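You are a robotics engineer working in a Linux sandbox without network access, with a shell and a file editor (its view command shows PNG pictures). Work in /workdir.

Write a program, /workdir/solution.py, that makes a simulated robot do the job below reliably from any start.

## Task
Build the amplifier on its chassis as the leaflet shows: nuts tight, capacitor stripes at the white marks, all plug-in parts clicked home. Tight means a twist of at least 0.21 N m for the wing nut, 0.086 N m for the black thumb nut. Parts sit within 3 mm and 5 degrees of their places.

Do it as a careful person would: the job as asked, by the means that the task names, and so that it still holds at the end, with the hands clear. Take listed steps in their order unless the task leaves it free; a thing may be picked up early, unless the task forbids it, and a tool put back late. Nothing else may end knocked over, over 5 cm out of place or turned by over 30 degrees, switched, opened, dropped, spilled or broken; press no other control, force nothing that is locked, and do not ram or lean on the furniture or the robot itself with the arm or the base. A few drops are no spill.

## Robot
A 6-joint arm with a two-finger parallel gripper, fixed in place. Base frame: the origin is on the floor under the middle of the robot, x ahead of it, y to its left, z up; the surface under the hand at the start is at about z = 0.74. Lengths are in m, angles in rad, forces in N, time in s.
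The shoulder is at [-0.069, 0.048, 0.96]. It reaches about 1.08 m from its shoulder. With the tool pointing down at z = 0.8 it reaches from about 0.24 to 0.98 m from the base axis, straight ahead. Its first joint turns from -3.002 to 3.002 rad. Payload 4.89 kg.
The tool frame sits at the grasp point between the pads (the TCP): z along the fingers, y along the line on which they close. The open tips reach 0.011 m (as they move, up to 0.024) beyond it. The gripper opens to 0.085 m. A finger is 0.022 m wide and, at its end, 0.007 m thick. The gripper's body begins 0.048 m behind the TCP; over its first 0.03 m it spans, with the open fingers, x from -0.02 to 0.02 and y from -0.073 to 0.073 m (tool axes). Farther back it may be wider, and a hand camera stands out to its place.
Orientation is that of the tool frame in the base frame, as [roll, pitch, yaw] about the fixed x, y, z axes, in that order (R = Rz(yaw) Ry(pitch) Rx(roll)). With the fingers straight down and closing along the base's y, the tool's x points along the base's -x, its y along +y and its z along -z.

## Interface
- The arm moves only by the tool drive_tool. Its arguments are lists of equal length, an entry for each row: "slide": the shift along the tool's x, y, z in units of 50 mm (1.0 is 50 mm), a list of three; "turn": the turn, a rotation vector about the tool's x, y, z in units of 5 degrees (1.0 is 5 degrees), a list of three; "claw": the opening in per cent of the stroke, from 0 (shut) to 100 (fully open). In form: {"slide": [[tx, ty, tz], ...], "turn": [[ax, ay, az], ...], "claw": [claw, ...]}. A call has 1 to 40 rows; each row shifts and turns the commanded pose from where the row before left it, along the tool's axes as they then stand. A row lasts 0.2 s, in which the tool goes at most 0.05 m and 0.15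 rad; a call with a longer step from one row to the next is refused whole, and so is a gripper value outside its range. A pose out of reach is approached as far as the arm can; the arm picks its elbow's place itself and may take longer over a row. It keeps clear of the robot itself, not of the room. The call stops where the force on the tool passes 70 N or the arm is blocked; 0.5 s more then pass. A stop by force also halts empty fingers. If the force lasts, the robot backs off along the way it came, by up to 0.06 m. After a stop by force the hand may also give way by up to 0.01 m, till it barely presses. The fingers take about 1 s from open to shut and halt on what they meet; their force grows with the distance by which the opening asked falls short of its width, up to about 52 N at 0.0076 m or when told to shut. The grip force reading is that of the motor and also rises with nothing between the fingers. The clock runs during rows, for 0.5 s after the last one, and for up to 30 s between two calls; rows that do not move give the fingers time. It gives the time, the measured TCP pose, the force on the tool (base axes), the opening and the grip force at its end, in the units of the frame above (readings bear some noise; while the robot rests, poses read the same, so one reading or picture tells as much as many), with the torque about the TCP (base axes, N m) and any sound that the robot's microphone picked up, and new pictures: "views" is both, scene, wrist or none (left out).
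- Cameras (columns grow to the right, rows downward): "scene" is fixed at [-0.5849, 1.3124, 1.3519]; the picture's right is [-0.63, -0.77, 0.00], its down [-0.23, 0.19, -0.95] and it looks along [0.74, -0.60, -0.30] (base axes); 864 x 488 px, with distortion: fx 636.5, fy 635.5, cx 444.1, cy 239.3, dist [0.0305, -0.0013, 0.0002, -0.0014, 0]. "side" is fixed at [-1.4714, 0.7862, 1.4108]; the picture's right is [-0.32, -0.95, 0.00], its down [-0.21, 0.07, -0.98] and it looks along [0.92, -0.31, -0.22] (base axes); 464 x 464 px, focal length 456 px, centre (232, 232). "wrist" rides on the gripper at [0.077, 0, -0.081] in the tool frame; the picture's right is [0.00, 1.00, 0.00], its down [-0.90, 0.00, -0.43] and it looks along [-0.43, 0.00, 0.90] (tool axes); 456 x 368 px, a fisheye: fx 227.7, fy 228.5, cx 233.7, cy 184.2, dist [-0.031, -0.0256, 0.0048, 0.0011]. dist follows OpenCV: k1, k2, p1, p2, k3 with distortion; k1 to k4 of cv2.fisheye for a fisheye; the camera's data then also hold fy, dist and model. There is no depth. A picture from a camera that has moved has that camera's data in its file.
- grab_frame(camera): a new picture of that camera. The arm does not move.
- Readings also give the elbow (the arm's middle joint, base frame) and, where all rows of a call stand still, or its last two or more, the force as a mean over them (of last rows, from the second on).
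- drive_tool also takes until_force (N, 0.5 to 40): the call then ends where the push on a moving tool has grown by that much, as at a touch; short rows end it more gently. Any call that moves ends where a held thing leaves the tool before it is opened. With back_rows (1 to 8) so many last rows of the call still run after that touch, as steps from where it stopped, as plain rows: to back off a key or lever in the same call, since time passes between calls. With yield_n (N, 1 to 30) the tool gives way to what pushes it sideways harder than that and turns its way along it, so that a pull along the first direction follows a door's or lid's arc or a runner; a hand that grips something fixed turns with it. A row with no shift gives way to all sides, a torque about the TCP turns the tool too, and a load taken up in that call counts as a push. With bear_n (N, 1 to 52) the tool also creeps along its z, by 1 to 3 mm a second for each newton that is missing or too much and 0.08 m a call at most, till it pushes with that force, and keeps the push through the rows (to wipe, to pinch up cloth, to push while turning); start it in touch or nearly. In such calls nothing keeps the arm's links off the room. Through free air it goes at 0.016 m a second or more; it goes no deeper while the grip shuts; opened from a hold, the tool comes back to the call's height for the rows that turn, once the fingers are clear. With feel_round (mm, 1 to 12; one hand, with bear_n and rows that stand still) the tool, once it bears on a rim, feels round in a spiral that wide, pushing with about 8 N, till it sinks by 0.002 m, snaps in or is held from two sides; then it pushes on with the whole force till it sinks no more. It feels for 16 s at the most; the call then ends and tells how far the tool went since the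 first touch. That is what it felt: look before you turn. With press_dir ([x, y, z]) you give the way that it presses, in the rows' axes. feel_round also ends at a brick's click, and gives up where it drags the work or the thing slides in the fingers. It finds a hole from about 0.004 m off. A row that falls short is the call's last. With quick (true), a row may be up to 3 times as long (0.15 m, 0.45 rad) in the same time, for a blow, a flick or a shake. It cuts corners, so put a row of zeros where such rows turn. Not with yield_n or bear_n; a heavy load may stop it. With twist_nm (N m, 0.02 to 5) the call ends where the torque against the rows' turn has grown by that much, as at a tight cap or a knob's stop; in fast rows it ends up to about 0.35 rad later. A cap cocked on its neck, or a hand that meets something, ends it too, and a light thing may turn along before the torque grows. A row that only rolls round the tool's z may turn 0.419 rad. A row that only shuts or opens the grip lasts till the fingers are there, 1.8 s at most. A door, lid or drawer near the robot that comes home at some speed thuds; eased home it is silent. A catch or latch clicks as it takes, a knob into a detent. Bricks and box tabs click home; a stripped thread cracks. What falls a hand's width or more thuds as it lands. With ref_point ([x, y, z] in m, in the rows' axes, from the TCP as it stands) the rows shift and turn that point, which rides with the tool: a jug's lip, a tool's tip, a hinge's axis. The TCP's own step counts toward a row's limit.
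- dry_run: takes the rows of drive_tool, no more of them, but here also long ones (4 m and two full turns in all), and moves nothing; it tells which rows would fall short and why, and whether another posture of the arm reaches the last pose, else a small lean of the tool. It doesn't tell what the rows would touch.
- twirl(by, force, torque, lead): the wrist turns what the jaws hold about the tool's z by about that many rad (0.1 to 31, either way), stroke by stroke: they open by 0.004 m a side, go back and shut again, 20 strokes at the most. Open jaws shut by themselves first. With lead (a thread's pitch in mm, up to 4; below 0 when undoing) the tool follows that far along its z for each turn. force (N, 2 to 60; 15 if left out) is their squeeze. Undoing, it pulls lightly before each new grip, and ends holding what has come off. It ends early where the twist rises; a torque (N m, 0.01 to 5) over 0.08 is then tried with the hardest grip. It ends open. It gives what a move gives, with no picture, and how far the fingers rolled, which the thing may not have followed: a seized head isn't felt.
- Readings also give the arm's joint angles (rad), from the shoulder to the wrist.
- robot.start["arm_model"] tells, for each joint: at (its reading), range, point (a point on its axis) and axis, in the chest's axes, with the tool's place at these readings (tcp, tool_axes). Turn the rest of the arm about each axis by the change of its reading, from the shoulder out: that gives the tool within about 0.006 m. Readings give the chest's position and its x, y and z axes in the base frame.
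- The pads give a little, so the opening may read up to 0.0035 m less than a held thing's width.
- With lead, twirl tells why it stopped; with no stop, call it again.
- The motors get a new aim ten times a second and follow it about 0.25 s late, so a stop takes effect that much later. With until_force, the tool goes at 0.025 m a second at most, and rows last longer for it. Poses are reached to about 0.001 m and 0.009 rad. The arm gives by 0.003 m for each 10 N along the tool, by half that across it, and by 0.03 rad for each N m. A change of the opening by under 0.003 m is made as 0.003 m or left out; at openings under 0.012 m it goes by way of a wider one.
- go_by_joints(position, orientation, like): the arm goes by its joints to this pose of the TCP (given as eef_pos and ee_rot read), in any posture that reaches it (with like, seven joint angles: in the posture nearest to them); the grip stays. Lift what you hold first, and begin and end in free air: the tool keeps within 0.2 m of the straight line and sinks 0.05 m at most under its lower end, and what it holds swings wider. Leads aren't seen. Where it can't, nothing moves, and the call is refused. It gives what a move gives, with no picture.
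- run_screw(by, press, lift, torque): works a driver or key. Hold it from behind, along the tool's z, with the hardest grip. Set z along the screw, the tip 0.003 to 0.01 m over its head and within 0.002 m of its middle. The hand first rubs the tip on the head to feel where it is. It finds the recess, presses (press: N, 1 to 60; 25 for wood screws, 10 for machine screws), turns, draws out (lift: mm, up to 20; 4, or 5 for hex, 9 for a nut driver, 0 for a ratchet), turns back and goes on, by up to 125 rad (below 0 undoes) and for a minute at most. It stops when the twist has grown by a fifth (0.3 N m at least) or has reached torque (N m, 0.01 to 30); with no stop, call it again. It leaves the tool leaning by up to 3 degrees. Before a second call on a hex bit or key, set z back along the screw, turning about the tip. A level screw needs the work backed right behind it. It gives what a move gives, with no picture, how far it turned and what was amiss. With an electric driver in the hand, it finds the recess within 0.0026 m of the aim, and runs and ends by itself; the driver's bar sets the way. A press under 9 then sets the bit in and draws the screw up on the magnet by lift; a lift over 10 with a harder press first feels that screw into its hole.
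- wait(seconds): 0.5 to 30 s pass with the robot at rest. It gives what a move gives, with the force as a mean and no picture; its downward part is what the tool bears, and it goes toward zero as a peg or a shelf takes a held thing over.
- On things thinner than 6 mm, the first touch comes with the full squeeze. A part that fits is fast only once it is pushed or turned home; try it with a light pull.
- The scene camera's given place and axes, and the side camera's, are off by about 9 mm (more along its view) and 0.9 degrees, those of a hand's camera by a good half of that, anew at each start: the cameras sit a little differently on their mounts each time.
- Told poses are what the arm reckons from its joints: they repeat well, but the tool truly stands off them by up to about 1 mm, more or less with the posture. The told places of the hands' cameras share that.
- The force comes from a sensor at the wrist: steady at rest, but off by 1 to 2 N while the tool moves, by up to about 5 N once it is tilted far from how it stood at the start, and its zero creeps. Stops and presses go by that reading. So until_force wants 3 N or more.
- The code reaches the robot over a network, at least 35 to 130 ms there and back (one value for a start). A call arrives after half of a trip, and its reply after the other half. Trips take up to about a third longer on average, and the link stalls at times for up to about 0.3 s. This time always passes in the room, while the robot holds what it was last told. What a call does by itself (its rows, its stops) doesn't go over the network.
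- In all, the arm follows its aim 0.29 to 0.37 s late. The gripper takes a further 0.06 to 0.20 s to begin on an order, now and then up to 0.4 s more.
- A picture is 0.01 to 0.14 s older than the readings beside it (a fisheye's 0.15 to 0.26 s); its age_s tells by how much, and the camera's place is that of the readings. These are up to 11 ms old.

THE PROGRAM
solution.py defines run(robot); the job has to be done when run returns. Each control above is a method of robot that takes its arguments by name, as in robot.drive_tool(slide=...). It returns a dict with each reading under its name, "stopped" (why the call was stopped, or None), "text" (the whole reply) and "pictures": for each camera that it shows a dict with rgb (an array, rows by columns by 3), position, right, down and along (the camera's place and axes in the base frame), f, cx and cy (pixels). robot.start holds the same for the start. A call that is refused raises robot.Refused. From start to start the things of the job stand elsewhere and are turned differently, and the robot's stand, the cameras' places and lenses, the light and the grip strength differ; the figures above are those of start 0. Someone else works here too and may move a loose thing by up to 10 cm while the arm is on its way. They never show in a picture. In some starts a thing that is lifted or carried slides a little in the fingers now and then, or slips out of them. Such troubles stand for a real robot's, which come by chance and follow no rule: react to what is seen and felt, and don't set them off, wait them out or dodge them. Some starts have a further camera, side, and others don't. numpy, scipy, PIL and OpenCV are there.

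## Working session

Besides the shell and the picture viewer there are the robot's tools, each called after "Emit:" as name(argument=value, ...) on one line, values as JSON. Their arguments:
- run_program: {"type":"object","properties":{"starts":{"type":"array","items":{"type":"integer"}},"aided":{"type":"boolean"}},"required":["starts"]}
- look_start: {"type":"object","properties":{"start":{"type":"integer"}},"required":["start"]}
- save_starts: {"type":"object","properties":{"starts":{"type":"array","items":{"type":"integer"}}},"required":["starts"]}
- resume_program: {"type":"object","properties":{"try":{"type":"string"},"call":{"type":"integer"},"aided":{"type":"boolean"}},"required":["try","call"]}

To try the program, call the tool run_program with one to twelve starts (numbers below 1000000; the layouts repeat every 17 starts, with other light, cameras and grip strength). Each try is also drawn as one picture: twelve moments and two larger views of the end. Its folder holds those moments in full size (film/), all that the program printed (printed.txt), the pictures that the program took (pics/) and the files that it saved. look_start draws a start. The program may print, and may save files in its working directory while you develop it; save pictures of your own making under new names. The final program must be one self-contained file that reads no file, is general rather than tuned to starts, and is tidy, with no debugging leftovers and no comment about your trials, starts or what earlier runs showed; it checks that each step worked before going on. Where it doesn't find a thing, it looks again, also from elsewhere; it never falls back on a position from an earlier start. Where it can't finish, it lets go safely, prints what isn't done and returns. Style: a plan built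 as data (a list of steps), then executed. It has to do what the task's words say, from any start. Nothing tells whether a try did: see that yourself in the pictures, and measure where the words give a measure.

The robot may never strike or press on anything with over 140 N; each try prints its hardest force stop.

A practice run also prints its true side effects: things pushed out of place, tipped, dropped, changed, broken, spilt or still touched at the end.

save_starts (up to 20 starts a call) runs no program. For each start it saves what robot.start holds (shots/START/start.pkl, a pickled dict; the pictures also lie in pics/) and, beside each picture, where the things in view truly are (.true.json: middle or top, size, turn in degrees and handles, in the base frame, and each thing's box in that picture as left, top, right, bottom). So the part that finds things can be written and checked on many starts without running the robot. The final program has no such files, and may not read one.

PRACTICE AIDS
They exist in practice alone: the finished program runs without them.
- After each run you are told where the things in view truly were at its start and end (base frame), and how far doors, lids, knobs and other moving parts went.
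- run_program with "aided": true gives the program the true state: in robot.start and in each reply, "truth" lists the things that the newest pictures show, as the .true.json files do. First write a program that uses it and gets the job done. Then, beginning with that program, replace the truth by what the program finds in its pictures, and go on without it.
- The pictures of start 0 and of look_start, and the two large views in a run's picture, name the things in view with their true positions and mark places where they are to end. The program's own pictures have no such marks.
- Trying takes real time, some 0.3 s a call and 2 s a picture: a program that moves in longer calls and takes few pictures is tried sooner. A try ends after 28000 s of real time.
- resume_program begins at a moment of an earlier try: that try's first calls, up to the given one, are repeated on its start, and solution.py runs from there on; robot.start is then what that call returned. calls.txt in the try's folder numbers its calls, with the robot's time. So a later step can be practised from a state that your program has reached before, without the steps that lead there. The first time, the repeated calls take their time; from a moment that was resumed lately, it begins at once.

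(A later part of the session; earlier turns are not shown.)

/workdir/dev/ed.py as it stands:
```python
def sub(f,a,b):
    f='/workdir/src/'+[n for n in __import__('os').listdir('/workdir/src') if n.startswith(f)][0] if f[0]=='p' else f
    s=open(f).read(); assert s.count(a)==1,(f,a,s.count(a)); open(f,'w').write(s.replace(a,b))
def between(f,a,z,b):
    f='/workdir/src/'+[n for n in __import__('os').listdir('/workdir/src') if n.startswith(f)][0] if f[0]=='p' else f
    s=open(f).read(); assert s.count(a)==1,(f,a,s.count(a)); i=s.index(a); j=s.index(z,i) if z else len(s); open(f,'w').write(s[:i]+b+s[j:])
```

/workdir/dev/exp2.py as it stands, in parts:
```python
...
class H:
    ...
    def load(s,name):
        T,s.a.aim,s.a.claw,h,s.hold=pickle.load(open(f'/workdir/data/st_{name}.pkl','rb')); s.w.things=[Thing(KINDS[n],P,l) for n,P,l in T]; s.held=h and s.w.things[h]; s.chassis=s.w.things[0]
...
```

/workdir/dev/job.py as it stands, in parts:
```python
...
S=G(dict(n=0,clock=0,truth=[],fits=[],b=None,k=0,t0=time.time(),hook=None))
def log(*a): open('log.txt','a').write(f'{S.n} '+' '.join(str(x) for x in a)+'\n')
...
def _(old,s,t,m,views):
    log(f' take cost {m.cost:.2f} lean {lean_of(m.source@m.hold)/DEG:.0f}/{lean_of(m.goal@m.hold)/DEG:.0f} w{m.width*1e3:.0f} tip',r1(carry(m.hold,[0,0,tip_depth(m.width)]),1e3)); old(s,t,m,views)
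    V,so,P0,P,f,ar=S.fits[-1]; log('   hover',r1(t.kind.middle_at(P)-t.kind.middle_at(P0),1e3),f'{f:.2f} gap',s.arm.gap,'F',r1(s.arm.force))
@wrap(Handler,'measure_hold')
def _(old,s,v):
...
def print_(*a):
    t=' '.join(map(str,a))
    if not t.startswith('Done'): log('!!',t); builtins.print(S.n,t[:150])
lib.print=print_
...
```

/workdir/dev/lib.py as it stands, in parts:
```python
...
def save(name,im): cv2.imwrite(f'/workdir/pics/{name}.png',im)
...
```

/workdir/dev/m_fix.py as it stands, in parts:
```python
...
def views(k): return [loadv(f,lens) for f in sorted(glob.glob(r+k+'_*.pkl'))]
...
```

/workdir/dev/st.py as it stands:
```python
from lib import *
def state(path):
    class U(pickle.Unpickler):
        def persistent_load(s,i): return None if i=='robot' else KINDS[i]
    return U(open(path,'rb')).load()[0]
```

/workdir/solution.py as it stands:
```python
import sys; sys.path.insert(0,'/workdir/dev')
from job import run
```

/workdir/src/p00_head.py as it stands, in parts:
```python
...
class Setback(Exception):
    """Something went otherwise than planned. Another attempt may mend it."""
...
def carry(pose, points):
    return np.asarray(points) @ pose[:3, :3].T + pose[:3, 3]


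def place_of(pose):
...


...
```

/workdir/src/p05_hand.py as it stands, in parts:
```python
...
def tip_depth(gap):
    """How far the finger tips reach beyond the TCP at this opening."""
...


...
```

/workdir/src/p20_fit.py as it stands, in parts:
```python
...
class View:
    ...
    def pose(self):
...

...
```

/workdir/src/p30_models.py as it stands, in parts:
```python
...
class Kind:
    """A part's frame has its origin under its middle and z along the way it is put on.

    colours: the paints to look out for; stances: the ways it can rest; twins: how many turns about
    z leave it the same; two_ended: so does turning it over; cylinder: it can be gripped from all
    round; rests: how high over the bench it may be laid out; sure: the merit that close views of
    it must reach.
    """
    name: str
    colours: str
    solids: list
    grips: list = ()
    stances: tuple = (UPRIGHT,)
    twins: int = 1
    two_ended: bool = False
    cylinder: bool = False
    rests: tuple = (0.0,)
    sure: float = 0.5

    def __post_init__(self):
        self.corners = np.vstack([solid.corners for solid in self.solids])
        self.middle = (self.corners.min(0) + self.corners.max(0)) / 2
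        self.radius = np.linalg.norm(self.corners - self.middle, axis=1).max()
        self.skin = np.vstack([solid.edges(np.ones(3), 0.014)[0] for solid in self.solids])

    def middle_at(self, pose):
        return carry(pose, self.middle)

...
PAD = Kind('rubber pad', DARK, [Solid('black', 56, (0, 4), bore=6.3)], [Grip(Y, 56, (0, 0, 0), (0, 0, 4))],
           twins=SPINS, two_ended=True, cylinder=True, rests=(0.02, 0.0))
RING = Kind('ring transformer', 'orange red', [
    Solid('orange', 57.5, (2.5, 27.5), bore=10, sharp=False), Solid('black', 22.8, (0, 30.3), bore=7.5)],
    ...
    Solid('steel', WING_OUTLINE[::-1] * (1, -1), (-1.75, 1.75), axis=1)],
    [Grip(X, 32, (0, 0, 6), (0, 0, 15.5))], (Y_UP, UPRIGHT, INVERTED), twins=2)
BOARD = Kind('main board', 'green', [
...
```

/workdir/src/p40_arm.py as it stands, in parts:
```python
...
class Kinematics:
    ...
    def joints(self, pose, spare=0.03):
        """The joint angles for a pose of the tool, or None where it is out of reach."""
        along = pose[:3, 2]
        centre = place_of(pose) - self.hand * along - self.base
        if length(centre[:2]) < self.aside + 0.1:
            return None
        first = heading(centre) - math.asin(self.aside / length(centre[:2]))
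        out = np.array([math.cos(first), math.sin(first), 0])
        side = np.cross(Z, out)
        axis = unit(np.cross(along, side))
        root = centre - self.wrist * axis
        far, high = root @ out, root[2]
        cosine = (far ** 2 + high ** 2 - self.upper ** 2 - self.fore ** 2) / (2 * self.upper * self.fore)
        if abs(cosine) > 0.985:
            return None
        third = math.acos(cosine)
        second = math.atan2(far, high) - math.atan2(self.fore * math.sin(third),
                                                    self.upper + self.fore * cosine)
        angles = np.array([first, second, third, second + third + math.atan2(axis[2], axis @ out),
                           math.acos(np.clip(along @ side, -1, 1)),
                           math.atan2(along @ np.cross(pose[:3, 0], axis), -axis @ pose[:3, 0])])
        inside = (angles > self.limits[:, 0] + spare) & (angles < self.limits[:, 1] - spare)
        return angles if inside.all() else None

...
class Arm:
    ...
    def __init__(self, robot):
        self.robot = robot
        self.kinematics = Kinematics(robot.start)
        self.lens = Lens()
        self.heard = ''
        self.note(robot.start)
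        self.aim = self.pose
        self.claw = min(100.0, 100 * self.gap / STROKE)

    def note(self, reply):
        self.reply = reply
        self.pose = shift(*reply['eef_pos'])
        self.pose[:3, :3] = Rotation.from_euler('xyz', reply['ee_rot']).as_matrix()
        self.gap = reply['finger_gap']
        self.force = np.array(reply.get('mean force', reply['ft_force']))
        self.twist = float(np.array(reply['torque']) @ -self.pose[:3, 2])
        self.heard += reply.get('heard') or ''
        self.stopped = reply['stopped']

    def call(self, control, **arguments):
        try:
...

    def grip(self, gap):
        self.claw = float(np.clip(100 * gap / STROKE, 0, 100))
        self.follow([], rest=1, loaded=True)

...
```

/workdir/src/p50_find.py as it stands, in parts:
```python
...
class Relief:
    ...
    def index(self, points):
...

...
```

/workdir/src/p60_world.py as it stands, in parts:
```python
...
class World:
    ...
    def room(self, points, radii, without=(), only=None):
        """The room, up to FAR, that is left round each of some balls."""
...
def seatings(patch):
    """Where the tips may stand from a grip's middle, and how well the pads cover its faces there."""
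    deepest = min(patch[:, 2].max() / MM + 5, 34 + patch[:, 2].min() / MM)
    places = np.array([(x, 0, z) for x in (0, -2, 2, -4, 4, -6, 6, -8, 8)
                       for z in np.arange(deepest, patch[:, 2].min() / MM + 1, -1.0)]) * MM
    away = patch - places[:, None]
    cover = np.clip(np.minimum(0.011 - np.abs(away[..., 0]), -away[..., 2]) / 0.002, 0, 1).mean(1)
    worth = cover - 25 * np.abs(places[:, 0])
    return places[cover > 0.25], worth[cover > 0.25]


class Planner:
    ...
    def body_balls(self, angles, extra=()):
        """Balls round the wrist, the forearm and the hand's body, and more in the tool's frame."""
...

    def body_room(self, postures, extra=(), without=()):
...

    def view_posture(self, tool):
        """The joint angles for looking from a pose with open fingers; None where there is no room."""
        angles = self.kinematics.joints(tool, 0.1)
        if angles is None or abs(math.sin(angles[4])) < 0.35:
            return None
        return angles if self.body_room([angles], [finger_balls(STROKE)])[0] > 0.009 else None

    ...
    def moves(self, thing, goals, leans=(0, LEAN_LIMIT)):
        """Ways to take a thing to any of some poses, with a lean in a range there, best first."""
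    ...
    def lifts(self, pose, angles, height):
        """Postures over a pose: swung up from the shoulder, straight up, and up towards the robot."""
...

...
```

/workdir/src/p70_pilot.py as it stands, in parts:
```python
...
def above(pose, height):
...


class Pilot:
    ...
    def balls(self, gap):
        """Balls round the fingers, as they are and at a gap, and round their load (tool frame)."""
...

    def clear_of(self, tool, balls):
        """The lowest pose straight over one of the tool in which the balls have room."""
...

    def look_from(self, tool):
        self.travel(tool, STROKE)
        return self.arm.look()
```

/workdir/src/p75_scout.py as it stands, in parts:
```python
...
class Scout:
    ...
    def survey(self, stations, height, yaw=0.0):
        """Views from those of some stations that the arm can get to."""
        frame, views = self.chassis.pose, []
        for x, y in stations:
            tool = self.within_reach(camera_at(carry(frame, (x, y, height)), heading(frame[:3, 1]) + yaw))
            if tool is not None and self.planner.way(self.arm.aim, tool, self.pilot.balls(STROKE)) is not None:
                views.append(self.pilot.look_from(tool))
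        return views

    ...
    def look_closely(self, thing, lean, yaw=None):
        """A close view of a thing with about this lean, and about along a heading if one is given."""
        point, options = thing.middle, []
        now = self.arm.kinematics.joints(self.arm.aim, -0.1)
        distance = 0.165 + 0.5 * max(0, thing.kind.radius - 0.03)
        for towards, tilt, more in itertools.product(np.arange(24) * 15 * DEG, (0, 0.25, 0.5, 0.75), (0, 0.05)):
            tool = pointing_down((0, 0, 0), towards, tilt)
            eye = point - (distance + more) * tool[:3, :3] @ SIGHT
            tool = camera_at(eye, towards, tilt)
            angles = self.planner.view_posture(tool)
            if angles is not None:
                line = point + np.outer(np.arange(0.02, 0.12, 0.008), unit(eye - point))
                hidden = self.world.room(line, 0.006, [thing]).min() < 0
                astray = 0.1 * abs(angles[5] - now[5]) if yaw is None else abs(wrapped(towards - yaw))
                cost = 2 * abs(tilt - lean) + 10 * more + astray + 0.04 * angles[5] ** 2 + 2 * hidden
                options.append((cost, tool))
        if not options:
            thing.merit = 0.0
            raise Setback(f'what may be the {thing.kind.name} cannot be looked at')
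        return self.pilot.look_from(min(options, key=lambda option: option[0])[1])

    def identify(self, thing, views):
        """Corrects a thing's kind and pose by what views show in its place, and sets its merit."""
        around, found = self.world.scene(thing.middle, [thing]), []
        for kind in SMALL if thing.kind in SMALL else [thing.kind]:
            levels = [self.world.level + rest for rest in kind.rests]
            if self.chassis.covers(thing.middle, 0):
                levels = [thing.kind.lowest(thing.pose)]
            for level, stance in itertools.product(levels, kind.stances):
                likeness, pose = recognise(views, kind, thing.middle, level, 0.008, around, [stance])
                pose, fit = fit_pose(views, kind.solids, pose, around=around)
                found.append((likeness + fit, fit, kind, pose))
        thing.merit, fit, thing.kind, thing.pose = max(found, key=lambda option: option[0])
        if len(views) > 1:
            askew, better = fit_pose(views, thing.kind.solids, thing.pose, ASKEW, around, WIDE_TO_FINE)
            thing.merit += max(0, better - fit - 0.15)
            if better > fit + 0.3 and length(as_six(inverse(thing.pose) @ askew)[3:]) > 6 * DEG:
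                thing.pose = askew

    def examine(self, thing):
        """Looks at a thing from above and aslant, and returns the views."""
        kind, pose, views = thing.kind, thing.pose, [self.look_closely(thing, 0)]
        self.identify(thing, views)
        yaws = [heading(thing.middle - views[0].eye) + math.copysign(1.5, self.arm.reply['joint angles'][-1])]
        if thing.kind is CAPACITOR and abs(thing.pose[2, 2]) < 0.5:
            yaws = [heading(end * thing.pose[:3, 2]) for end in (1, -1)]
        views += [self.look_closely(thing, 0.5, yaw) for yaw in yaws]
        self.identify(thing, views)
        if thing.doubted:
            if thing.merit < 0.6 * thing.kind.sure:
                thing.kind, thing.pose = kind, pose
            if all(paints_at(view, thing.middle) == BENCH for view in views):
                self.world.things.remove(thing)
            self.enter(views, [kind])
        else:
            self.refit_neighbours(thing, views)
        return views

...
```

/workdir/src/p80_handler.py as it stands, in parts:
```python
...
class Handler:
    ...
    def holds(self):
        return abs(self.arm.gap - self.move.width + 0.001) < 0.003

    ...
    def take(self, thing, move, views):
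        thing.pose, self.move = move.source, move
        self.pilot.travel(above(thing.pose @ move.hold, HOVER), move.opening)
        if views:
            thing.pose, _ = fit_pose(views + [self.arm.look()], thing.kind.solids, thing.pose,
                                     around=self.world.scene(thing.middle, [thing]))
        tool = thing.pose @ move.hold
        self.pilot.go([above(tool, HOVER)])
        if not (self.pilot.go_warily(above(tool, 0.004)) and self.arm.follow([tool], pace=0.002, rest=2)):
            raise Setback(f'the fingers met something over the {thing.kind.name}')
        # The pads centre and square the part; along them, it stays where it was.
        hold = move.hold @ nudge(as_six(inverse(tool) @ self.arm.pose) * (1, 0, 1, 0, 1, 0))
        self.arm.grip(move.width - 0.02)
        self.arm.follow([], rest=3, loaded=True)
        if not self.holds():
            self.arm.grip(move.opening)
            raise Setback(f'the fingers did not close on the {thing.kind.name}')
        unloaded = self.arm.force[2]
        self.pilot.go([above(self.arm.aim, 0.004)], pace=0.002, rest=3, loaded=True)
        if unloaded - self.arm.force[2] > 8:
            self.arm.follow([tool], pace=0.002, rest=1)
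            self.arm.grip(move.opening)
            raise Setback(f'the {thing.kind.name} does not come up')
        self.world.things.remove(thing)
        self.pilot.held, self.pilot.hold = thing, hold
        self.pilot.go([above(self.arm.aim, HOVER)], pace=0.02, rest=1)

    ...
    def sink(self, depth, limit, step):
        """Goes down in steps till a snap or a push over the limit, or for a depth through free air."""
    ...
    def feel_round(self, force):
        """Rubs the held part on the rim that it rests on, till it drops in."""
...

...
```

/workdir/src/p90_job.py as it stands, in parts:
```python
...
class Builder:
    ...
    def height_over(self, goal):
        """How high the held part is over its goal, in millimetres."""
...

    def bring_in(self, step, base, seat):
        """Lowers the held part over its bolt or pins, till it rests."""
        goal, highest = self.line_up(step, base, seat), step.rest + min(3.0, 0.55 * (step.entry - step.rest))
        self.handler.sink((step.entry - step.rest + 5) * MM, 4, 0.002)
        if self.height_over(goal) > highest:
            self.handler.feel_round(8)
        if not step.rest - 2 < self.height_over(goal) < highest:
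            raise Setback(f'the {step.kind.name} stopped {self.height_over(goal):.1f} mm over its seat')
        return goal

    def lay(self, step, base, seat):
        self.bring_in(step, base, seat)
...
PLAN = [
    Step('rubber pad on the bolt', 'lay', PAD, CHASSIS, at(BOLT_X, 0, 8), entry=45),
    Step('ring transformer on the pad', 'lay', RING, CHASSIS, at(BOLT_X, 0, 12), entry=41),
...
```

```bash
cd /workdir; sed -n '38,50p' runs/040_start35/calls.txt; diff <(cat src/p80*) <(sed -n '/handling parts/,/fitting parts/p' solution.py) | head -3; ls runs/040_start35; tail -25 runs/040_start45/log.txt | cut -c1-200; tail -32 runs/040_start44/log.txt | cut -c1-200 | head -14
```

```text
38 96.3 s drive_tool
39 96.3 s grab_frame
40 100.9 s drive_tool
41 100.9 s grab_frame
42 101.9 s drive_tool
43 104.8 s drive_tool
44 106.6 s drive_tool
45 109.0 s drive_tool
46 110.4 s drive_tool
47 111.9 s drive_tool
48 115.6 s drive_tool
49 117.3 s drive_tool
50 118.9 s drive_tool
1,171d0
< # ---------------------------------------------------------------- handling parts
< 
calls.txt
film
film.png
lens.pkl
log.txt
o0039_exrubberpad.jpg
o0053_exrubberpad.jpg
o0067_exrubberpad.jpg
o0081_exrubberpad.jpg
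o0095_exrubberpad.jpg
o0109_exrubberpad.jpg
pics
printed.txt
solution.py
st0035.pkl
st0048.pkl
st0062.pkl
st0076.pkl
st0090.pkl
st0104.pkl
views.txt
307  enter 2 views thumb nut [(0.37, [-531.0, 103.4, 7.6])] 0s
307  examine thumb nut->thumb nut merit 0.63 at [-557.0, 99.8, 7.6] moved [11.4, 3.6, -0.0] z [1.0, 0.0, 0.0] DOUBT 
311  enter 2 views thumb nut [(0.38, [-385.2, 50.9, 7.6])] 0s
311  examine thumb nut->thumb nut merit 0.50 at [-548.5, 95.5, 10.8] moved [-18.0, 6.8, 3.2] z [0.1, -0.1, 1.0] DOUBT 
315  enter 2 views thumb nut [(0.62, [-406.9, -131.9, 7.6])] 0s
315  examine thumb nut->thumb nut merit -0.45 at [-385.2, 50.9, 7.6] moved [0.0, 0.0, 0.0] z [1.0, 0.0, 0.0] DOUBT 
319  examine thumb nut->thumb nut merit 1.35 at [-405.6, -133.3, 7.6] moved [-0.0, -1.9, -0.0] z [1.0, 0.0, -0.0]  | true thumb nut d[0.1, 0.8, 0.0] tilt 90
367  enter 24 views wing nut [(0.3, [-690.7, -85.0, 7.9])] 4s
372  enter 2 views wing nut [] 0s
372  examine wing nut->wing nut merit -0.13 at [-690.7, -85.0, 7.9] moved [0.0, 0.0, 0.0] z [0.0, 0.0, 1.0] DOUBT 
372  enter 24 views wing nut [(0.27, [-664.3, -87.8, 7.9])] 1s
376  enter 2 views wing nut [(0.31, [-519.6, -86.1, 6.0])] 0s
376  examine wing nut->wing nut merit -0.06 at [-664.3, -87.8, 7.9] moved [0.0, 0.0, 0.0] z [0.0, 0.0, 1.0] DOUBT 
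376 !! Setback: there is no free way.
377 == wing nut clock 768 real 627
377 !! Setback: there is no free way.
378 == wing nut clock 772 real 628
378 !! Setback: there is no free way.
379 == wing nut clock 776 real 630
379 !! Setback: there is no free way.
380 == wing nut clock 780 real 632
380 !! Setback: there is no free way.
381 == wing nut clock 784 real 634
381 !! Setback: there is no free way.
383 !! left: 16 wing nut real 636
                          ~~~~~~~~~^^^^^^^^^^^^^^
  File "/workdir/src/p90_job.py", line 183, in attempt
    action(*arguments)
    ~~~~~~^^^^^^^^^^^^
  File "/workdir/dev/job.py", line 30, in <lambda>
    old=getattr(cls,name); setattr(cls,name,lambda s,*a,**k:f(old,s,*a,**k))
                                                            ~^^^^^^^^^^^^^^
  File "/workdir/dev/job.py", line 104, in _
    S.k+=1; S.left=PLAN.index(step); dump(s); log(f'== {step.name} clock {S.clock:.0f} real {time.time()-S.t0:.0f}'); return old(s,step)
                                                                                                                             ~~~^^^^^^^^
  File "/workdir/src/p90_job.py", line 48, in do
    self.handler.fetch(step.kind, above(base.pose @ step.seat, step.rest * MM), (0, step.lean))
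    ~~~~~~~~~~~~~~~~~~^^^^^^^^^^^^^^^^^^^^^^^^^^^^^^^^^^^^^^^^^^^^^^^^^^^^^^^^^^^^^^^^^^^^^^^^^
  File "/workdir/src/p80_handler.py", line 36, in fetch
```

```bash
cd /workdir; sed -n '41,58p' runs/040_start44/log.txt | cut -c1-260; echo; grep -n "stock" runs/040_start45/log.txt | cut -c1-700; awk '$1>215 && $1<300' runs/040_start45/log.txt | cut -c1-170; ls runs/040_start44/*.pkl runs/040_start45/*.pkl | tr '\n' ' '
cat > /tmp/w.py <<'E'
import sys; sys.path.insert(0,'/workdir/dev')
from st import *
import glob
for f in ['runs/040_start44/st0383.pkl','runs/040_start45/st0378.pkl']:
    b=state(f); k=b.arm.kinematics; print(f,b.arm.reply['joint angles'],k.joints(b.arm.aim,-1),k.limits.T,place_of(b.arm.aim))
E
python /tmp/w.py
```

```text
213  examine wing nut->wing nut merit 0.91 at [-116.3, 163.5, 6.0] moved [-0.1, -2.0, -0.0] z [0.0, 1.0, 0.0]  | true wing nut d[-1.0, 0.3, 0.3] tilt 90
213  take cost 0.84 lean 45/45 w32 tip [0.0, -3.3, 8.4]
222    hover [-0.1, -0.1, -0.0] 0.29 gap 0.0319 F [0.2, 0.6, 0.0]
230   sink -0.8:0 -1.8:0 -2.7:0 -3.5:1 -3.6:3 F [0.2, 0.2, 3.7]
237  examine wing nut->wing nut merit 0.58 at [-240.3, 59.8, 7.9] moved [-1.1, 0.1, -1.2] z [0.0, 0.0, 1.0]  | true wing nut d[-2.0, 0.4, 0.2] tilt 0
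237  take cost -0.99 lean 0/0 w32 tip [0.0, 0.0, 3.0]
246    hover [0.3, 0.1, -0.0] 0.18 gap 0.0319 F [0.0, 0.6, -0.6]
249   hold [0.7, 0.3, 0.0] [0.0, 0.0, -0.0] 0.32 [0.8, 0.4, 0.0] [-0.1, 1.9, 0.1] 0.36 | true wing nut d[-1.4, -0.5, 0.5] tilt 0
250   lined up: off [-0.2, 0.8] [0.7, -3.3, -3.6]
250   base [-0.1, 0.2, 0.0] 0.62
255   sink 7.0:0 4.7:1 4.7:3 4.6:8 F [-2.4, -4.3, 7.7]
260   span [-90.0, 90.0]
377   strokes 23 Q0.03 Q0.00 Q-0.03 Q0.00 Q0.03 Q0.00 Q0.01 Q-0.00 Q0.01 Q-0.04 Q-0.05 Q0.05 Q-0.31! 0.31 0.31 0.32 0.40 0.44 0.47 0.51 0.59 0.59 0.62 F [-0.2, 0.3, 0.0]
377   turned (np.float64(38.9), True) twists [-0.03, 0.13, 0.13, 0.2, 0.2, 0.26, 0.25, 0.27, 0.3, 0.32, 0.34] 11 gap 0.0033
380 == main board on the studs clock 695 real 740
383 !! Setback: there is no free way.
383 == main board on the studs clock 707 real 745
383 !! CRASH

1:35 stock 139 s level 0.4 mount [-0.7, 4.2, -5.8, 2.2, -4.0, -0.5] [('chassis', 1.0), ('leaflet', 1.0), ('main bo', 0.62), ('rubber ', 0.69), ('clamp d', 0.64), ('ring tr', 0.57), ('fuse co', 0.65), ('control', 0.4), ('amplifi', 0.57), ('amplifi', 0.55), ('capacit', 0.59), ('capacit', 0.49), ('card ra', 0.58), ('orange ', 0.73), ('grey kn', 0.63), ('grey kn', 0.59), ('thumb n', 0.57), ('fuse', 0.54), ('thumb n', 0.54), ('relay', 0.53), ('fuse', 0.52), ('wing nu', 0.41)]
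219   hold [0.4, -0.3, 0.1] [-0.0, -0.0, 0.0] 0.65 [0.1, -0.3, 0.6] [-0.2, -0.6, -0.0] 0.64 | true lamp disc d[0.4, 0.9, 0.4] tilt 0
220   lined up: off [-0.4, -0.1] [0.7, -2.3, 1.6]
220   base [-0.0, 0.2, 0.0] 0.61
229   sink 11.2:0 8.8:0 7.5:0 5.2:-0 3.2:0 0.9:0 -0.2:3 -0.2:7 F [-1.5, -1.4, 6.7]
233 == wing nut clock 433 real 427
237  enter 2 views wing nut [] 0s
237  examine wing nut->wing nut merit 0.50 at [-231.7, -35.5, 7.9] moved [-0.8, 1.6, -0.0] z [-0.0, 0.0, 1.0] DOUBT | true wing nut d[-0.7, 0.9, 0.3] tilt 0
255  enter 9 views wing nut [(0.26, [-682.6, -74.5, 6.0])] 2s
260  enter 2 views wing nut [] 0s
260  examine wing nut->wing nut merit -0.11 at [-682.6, -74.5, 6.0] moved [0.0, 0.0, 0.0] z [0.0, 1.0, 0.0] DOUBT 
260  enter 9 views wing nut [] 0s
264  examine orange knob->orange knob merit 1.47 at [226.1, 106.9, 7.4] moved [-0.3, -0.1, -0.0] z [0.0, -0.0, 1.0]  
268  examine grey knob->grey knob merit 1.19 at [413.5, -211.1, 7.4] moved [-0.8, 1.0, -0.0] z [0.0, -0.0, 1.0]  
272  examine grey knob->grey knob merit 1.27 at [471.7, 129.4, 7.4] moved [-1.2, -0.1, -0.0] z [0.0, -0.0, 1.0]  
277  enter 2 views thumb nut [(0.41, [-529.0, 106.7, 7.6])] 0s
277  examine thumb nut->thumb nut merit 0.09 at [-558.0, 96.6, 7.6] moved [0.0, 0.0, 0.0] z [1.0, 0.0, 0.0] DOUBT 
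282  examine fuse->fuse merit 0.99 at [400.1, -64.2, 13.1] moved [-0.8, 0.5, -0.0] z [1.0, -0.0, -0.0]  | true amic fuse d[0.4, 0.7, 0.5] tilt 14
286  examine thumb nut->thumb nut merit 1.26 at [-422.0, 13.4, 7.6] moved [-0.2, -2.5, -2.4] z [1.0, 0.0, 0.0]  | true thumb nut d[-0.7, 0.2, 0.0] tilt 90
290  examine relay->relay merit 1.28 at [-251.2, -115.5, 6.4] moved [-0.2, -0.5, -0.0] z [0.0, 1.0, 0.0]  | true lue relay d[-0.2, 0.2, 0.8] tilt 90
294  examine fuse->fuse merit 0.84 at [396.6, -32.7, 13.1] moved [-0.2, -0.2, 0.0] z [1.0, -0.0, -0.0]  | true amic fuse d[0.3, 0.5, 0.5] tilt 14
299  enter 2 views thumb nut [(0.34, [-522.7, 77.9, 7.6])] 0s
299  examine thumb nut->thumb nut merit 0.65 at [-546.7, 98.7, 10.0] moved [-18.2, 6.8, 2.4] z [-0.0, -0.0, 1.0] DOUBT 
runs/040_start44/lens.pkl runs/040_start44/st0035.pkl runs/040_start44/st0049.pkl runs/040_start44/st0064.pkl runs/040_start44/st0079.pkl runs/040_start44/st0129.pkl runs/040_start44/st0176.pkl runs/040_start44/st0209.pkl runs/040_start44/st0380.pkl runs/040_start44/st0383.pkl runs/040_start45/lens.pkl runs/040_start45/st0035.pkl runs/040_start45/st0048.pkl runs/040_start45/st0063.pkl runs/040_start45/st0078.pkl runs/040_start45/st0092.pkl runs/040_start45/st0106.pkl runs/040_start45/st0154.pkl runs/040_start45/st0201.pkl runs/040_start45/st0233.pkl runs/040_start45/st0377.pkl runs/040_start45/st0378.pkl runs/040_start45/st0379.pkl runs/040_start45/st0380.pkl runs/040_start45/st0381.pkl runs/040_start44/st0383.pkl [0.405, 1.309, 0.0, 0.15, 1.461, 1.566, 2.232] None [[-2.9671 -1.6581  0.0349 -1.1519 -2.9671 -3.0543]
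 [ 2.9671  1.9548  2.8623  4.7648  2.9671  3.0543]] [0.8338 0.4792 0.8719]
runs/040_start45/st0378.pkl [1.592, 0.836, 0.0, 1.091, 2.409, 1.703, 0.253] [1.5928 0.8353 1.0943 2.4125 1.7054 0.2506] [[-2.9671 -1.6581  0.0349 -1.1519 -2.9671 -3.0543]
 [ 2.9671  1.9548  2.8623  4.7648  2.9671  3.0543]] [-0.0608  0.8798  0.9415]
```

```bash
cd /workdir; cat > /tmp/w.py <<'E'
import sys; sys.path.insert(0,'/workdir/dev')
from st import *
import glob
b=state('runs/040_start45/st0378.pkl'); pl=b.planner
def look_from(tool):
    p=b.pilot; balls=p.balls(STROKE); first,last=p.clear_of(p.arm.aim,balls),p.clear_of(tool,balls)
    ends=[pl.kinematics.joints(q,-.02) for q in (first,last)]; print(ends,first[:3,3],last[:3,3],pl.body_room(ends,balls))
    B=pl.body_balls(ends[0],balls); print(np.c_[B,b.world.room(B[:,:3],B[:,3])*1e3])
    for h in (.05,.1,.2,.3):
        print(h,[round(pl.body_room(pl.kinematics.between(ends[0],u,4),balls).min()*1e3,1) for u in pl.lifts(first,ends[0],h)],[round(pl.body_room(pl.kinematics.between(ends[1],u,4),balls).min()*1e3,1) for u in pl.lifts(last,ends[1],h)])
b.pilot.look_from=look_from
t=[t for t in b.world.things if t.kind is WING_NUT and not t.doubted][0]
b.scout.look_closely(t,0)
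R=b.world.relief; im=cv2.applyColorMap(np.uint8(R.heights/.3*255),cv2.COLORMAP_JET); im[~R.bench]//=3
im=cv2.resize(im,None,fx=3,fy=3,interpolation=0)
for t in b.world.things:
    cv2.polylines(im,[cv2.convexHull(np.int32(R.index(carry(t.pose,t.kind.corners))*3))],True,(255,255,255))
cv2.circle(im,tuple(np.int32(R.index(place_of(b.arm.aim))*3).tolist()),6,(0,0,255),2)
save('rel',im[::-1])
ims=[cv2.imread(f) for f in ['runs/040_start45/o0237_exwingnut.jpg','runs/040_start44/o0237_exwingnut.jpg']]; save('wn',np.hstack(ims))
E
python /tmp/w.py
```

```text
[array([1.5928, 0.8353, 1.0943, 2.4125, 1.7054, 0.2506]), array([1.4003, 0.8386, 1.0854, 1.924 , 1.5708, 1.1385])] [-0.0608  0.8798  0.9415] [0.061  0.7954 0.8665] [0.03   0.0091]
[[-0.0258  0.8367  1.0012  0.025  30.    ]
 [-0.048   0.8427  1.0012  0.025  30.    ]
 [-0.0692  0.8484  1.0012  0.025  30.    ]
 [-0.0905  0.8541  1.0012  0.025  30.    ]
 [-0.1127  0.86    1.0012  0.025  30.    ]
 [-0.0738  0.8312  1.0337  0.044  30.    ]
 [-0.0775  0.8173  1.06    0.044  30.    ]
 [-0.0813  0.8034  1.0863  0.044  30.    ]
 [-0.085   0.7895  1.1127  0.044  30.    ]
 [-0.0913  0.766   0.982   0.025  30.    ]
 [-0.0871  0.7816  1.0067  0.02   30.    ]
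 [-0.0658  0.8613  1.0393  0.026  30.    ]
 [-0.0149  0.871   0.9355  0.016  30.    ]
 [-0.0142  0.8619  0.9513  0.018  30.    ]
 [-0.0088  0.8475  0.9741  0.027  30.    ]
 [-0.0098  0.8359  0.9951  0.029  30.    ]
 [-0.1049  0.8951  0.9355  0.016  30.    ]
 [-0.1101  0.8876  0.9513  0.018  30.    ]
 [-0.122   0.8778  0.9741  0.027  30.    ]
 [-0.1269  0.8672  0.9951  0.029  30.    ]
 [-0.015   0.8711  0.9354  0.016  30.    ]
 [-0.0143  0.8619  0.9512  0.018  30.    ]
 [-0.0089  0.8476  0.974   0.027  30.    ]
 [-0.0099  0.8359  0.9951  0.029  30.    ]
 [-0.1048  0.8951  0.9354  0.016  30.    ]
 [-0.11    0.8876  0.9512  0.018  30.    ]
 [-0.1219  0.8779  0.974   0.027  30.    ]
 [-0.1268  0.8673  0.9951  0.029  30.    ]
 [-0.0908  0.7677  1.154   0.068  30.    ]
 [-0.0889  0.6793  1.1075  0.068  30.    ]
 [ 0.0381  0.6821  1.1075  0.066  30.    ]
 [ 0.0401  0.5903  1.142   0.066  30.    ]
 [ 0.0422  0.4986  1.1764  0.066  30.    ]]
0.05 [np.float64(30.0), np.float64(30.0), np.float64(30.0)] [np.float64(5.3), np.float64(-4.5), np.float64(-2.6)]
0.1 [np.float64(30.0), np.float64(30.0), np.float64(30.0)] [np.float64(5.3), np.float64(-4.6), np.float64(-2.5)]
0.2 [np.float64(30.0), np.float64(30.0), np.float64(30.0)] [np.float64(0.1), np.float64(-7.3), np.float64(-1.3)]
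0.3 [np.float64(30.0), np.float64(30.0)] [np.float64(0.5), np.float64(-0.3)]
```

View /workdir/pics/rel.png

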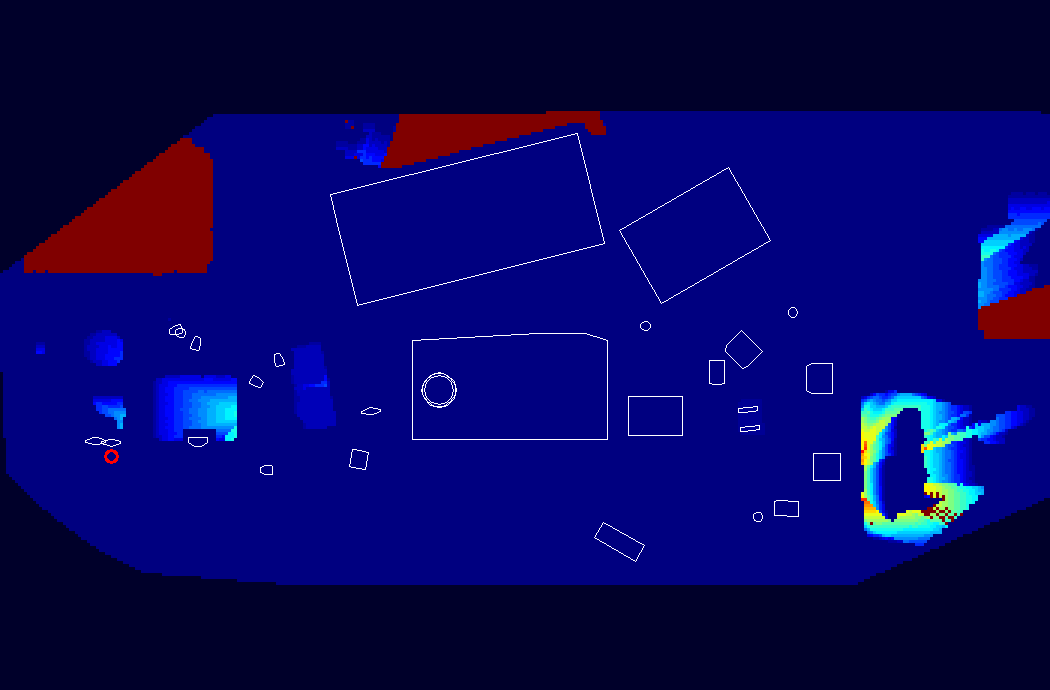

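View /workdir/pics/wn.png

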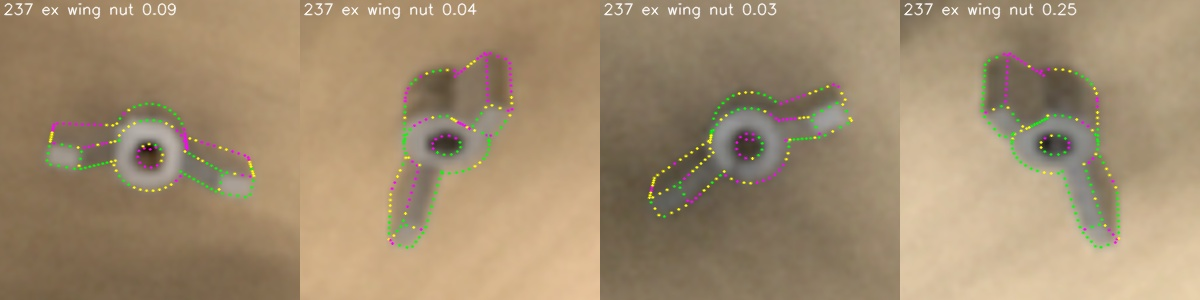

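```bash
cd /workdir; cat > /tmp/e.py <<'E'
import sys; sys.path.insert(0,'/workdir/dev')
from ed import *
sub('p40','if abs(cosine) > 0.985:','if abs(cosine) > (0.985 if spare > 0 else 0.9995):')
sub('p60','''        if angles is None or abs(math.sin(angles[4])) < 0.35:
            return None
        return angles if self.body_room([angles], [finger''','''        if angles is None or angles[2] < 0.3 or abs(math.sin(angles[4])) < 0.35:
            return None
        return angles if self.body_room([angles], [finger''')
sub('p60',"np.arange(deepest, patch[:, 2].min() / MM + 1, -1.0)","np.arange(deepest, patch[:, 2].min() / MM + 2.5, -1.0)")
sub('p30','''    round; rests: how high over the bench it may be laid out; sure: the merit that close views of
    it must reach.''','''    round; rests: how high over the bench it may be laid out; sure: the merit that close views of
    it must reach; squeeze: how far under its width the fingers are told to shut.''')
sub('p30','''    sure: float = 0.5
''','''    sure: float = 0.5
    squeeze: float = 0.02
''')
sub('p30','''           twins=SPINS, two_ended=True, cylinder=True, rests=(0.02, 0.0))
RING''','''           twins=SPINS, two_ended=True, cylinder=True, rests=(0.02, 0.0), squeeze=0.006)
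RING''')
sub('p30','''rests=(0.02, 0.0))
WING''','''rests=(0.02, 0.0), squeeze=0.006)
WING''')
sub('p30',"(Y_UP, UPRIGHT, INVERTED), twins=2)","(Y_UP, UPRIGHT, INVERTED), twins=2, sure=0.36)")
sub('p80','self.arm.grip(move.width - 0.02)','self.arm.grip(move.width - thing.kind.squeeze)')
sub('p80',"return abs(self.arm.gap - self.move.width + 0.001) < 0.003","return abs(self.arm.gap - self.move.width + 0.001) < 0.003 and not self.arm.lost")
sub('p40',"""        self.stopped = reply['stopped']
""","""        self.stopped = reply['stopped']
        self.lost = self.lost or 'left the tool' in (self.stopped or '')
""")
sub('p40',"        self.heard = ''\n","        self.heard, self.lost = '', False\n")
sub('p40',"""    def grip(self, gap):
        self.claw = float(np.clip(100 * gap / STROKE, 0, 100))
""","""    def grip(self, gap):
        self.claw, self.lost = float(np.clip(100 * gap / STROKE, 0, 100)), False
""")
between('p90',"        self.handler.sink((step.entry - step.rest + 5)","        return goal\n\n    def lay",'''        self.handler.sink((step.entry - step.rest + 6) * MM, 4, 0.002)
        if highest < self.height_over(goal) < step.entry + 1.5:
            self.handler.feel_round(8)
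        if not step.rest - 3 < self.height_over(goal) < highest:
            raise Setback(f'the {step.kind.name} stopped {self.height_over(goal):.1f} mm over its seat')
''')
sub('p90',"at(BOLT_X, 0, 8), entry=45)","at(BOLT_X, 0, 8), entry=45, rest=2)")
between('p75','''        if not options:
            thing.merit = 0.0''','''    def identify''','''        for _, tool in sorted(options, key=lambda option: option[0])[:12]:
            if self.pilot.can_reach(tool):
                return self.pilot.look_from(tool)
        return None

''')
sub('p75',"if tool is not None and self.planner.way(self.arm.aim, tool, self.pilot.balls(STROKE)) is not None:","if tool is not None and self.pilot.can_reach(tool):")
sub('p75',"""        now = self.arm.kinematics.joints(self.arm.aim, -0.1)
""","""        roll = self.arm.reply['joint angles'][-1]
""")
sub('p75',"abs(angles[5] - now[5])","abs(angles[5] - roll)")
sub('p75','''"""A close view of a thing with about this lean, and about along a heading if one is given."""''','''"""A close view of a thing with about this lean, and heading if one is given; or None."""''')
sub('p75','''        self.identify(thing, views)
        yaws =''','''        if views[0] is None:
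            thing.merit = 0.0
            return []
        self.identify(thing, views)
        yaws =''')
sub('p75',"views += [self.look_closely(thing, 0.5, yaw) for yaw in yaws]","views += filter(None, [self.look_closely(thing, 0.5, yaw) for yaw in yaws])")
sub('p70','''    def look_from(self, tool):''','''    def can_reach(self, tool):
        balls = self.balls(STROKE)
        return self.planner.way(self.clear_of(self.arm.aim, balls), tool, balls) is not None

    def look_from(self, tool):''')
sub('/workdir/dev/job.py',"""        V,so,P0,P,f,ar=S.fits[-1]
        if so is base""","""        V,so,P0,P,f,ar=S.fits[-1] if S.fits else [None]*6
        if so is base""")
sub('/workdir/dev/job.py',"if not t.startswith('Done'): log('!!',t); builtins.print(S.n,t[:150])","if not t.startswith('Done'): log('!!',t); builtins.print(S.n,t.replace('Setback: ','')[:80])")
E
python /tmp/e.py; cat > /tmp/w.py <<'E'
import sys; sys.path.insert(0,'/workdir/dev')
from st import *
for f,k,i in (('runs/040_start45/st0378.pkl',WING_NUT,0),('runs/040_start44/st0380.pkl',BOARD,0)):
    b=state(f); pl=b.planner
    b.pilot.look_from=lambda tool:print(pl.kinematics.joints(tool))
    t=[t for t in b.world.things if t.kind is k and not t.doubted][0]; print(b.arm.reply['joint angles'],pl.kinematics.joints(b.arm.aim,-.1))
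    b.scout.look_closely(t,0)
b=state('runs/040_start35/st0048.pkl')
for st in PLAN[:3]:
    t=[t for t in b.world.things if t.kind is st.kind][0]; m=b.planner.moves(t,[above(b.scout.chassis.pose@st.seat,st.rest*MM)],(0,.02))[0]; print(carry(m.hold,[0,0,tip_depth(m.width)]))
E
python /tmp/w.py; python - <<'E'
import pickle
print(pickle.load(open('/workdir/shots/0/start.pkl','rb')).keys())
E
```

```text
[1.592, 0.836, 0.0, 1.091, 2.409, 1.703, 0.253] [1.5928 0.8353 1.0943 2.4125 1.7054 0.2506]
[1.0001 0.6579 1.5484 2.2063 1.5708 0.2147]
[0.911, 0.478, 0.0, 1.7, 2.176, 1.564, -0.264] [ 0.9117  0.4788  1.7014  2.1798  1.5683 -0.2569]
[ 0.3952  0.9509  0.9528  2.1517  1.5391 -0.1244]
[ 0.  0. -0.]
[0.    0.    0.006]
[ 0.     0.    -0.001]
dict_keys(['stopped', 'text', 'clock', 'eef_pos', 'ee_rot', 'ft_force', 'torque', 'finger_gap', 'gripper_force', 'joint angles', 'elbow', 'chest position', 'chest axes', 'pictures', 'arm_model'])
```

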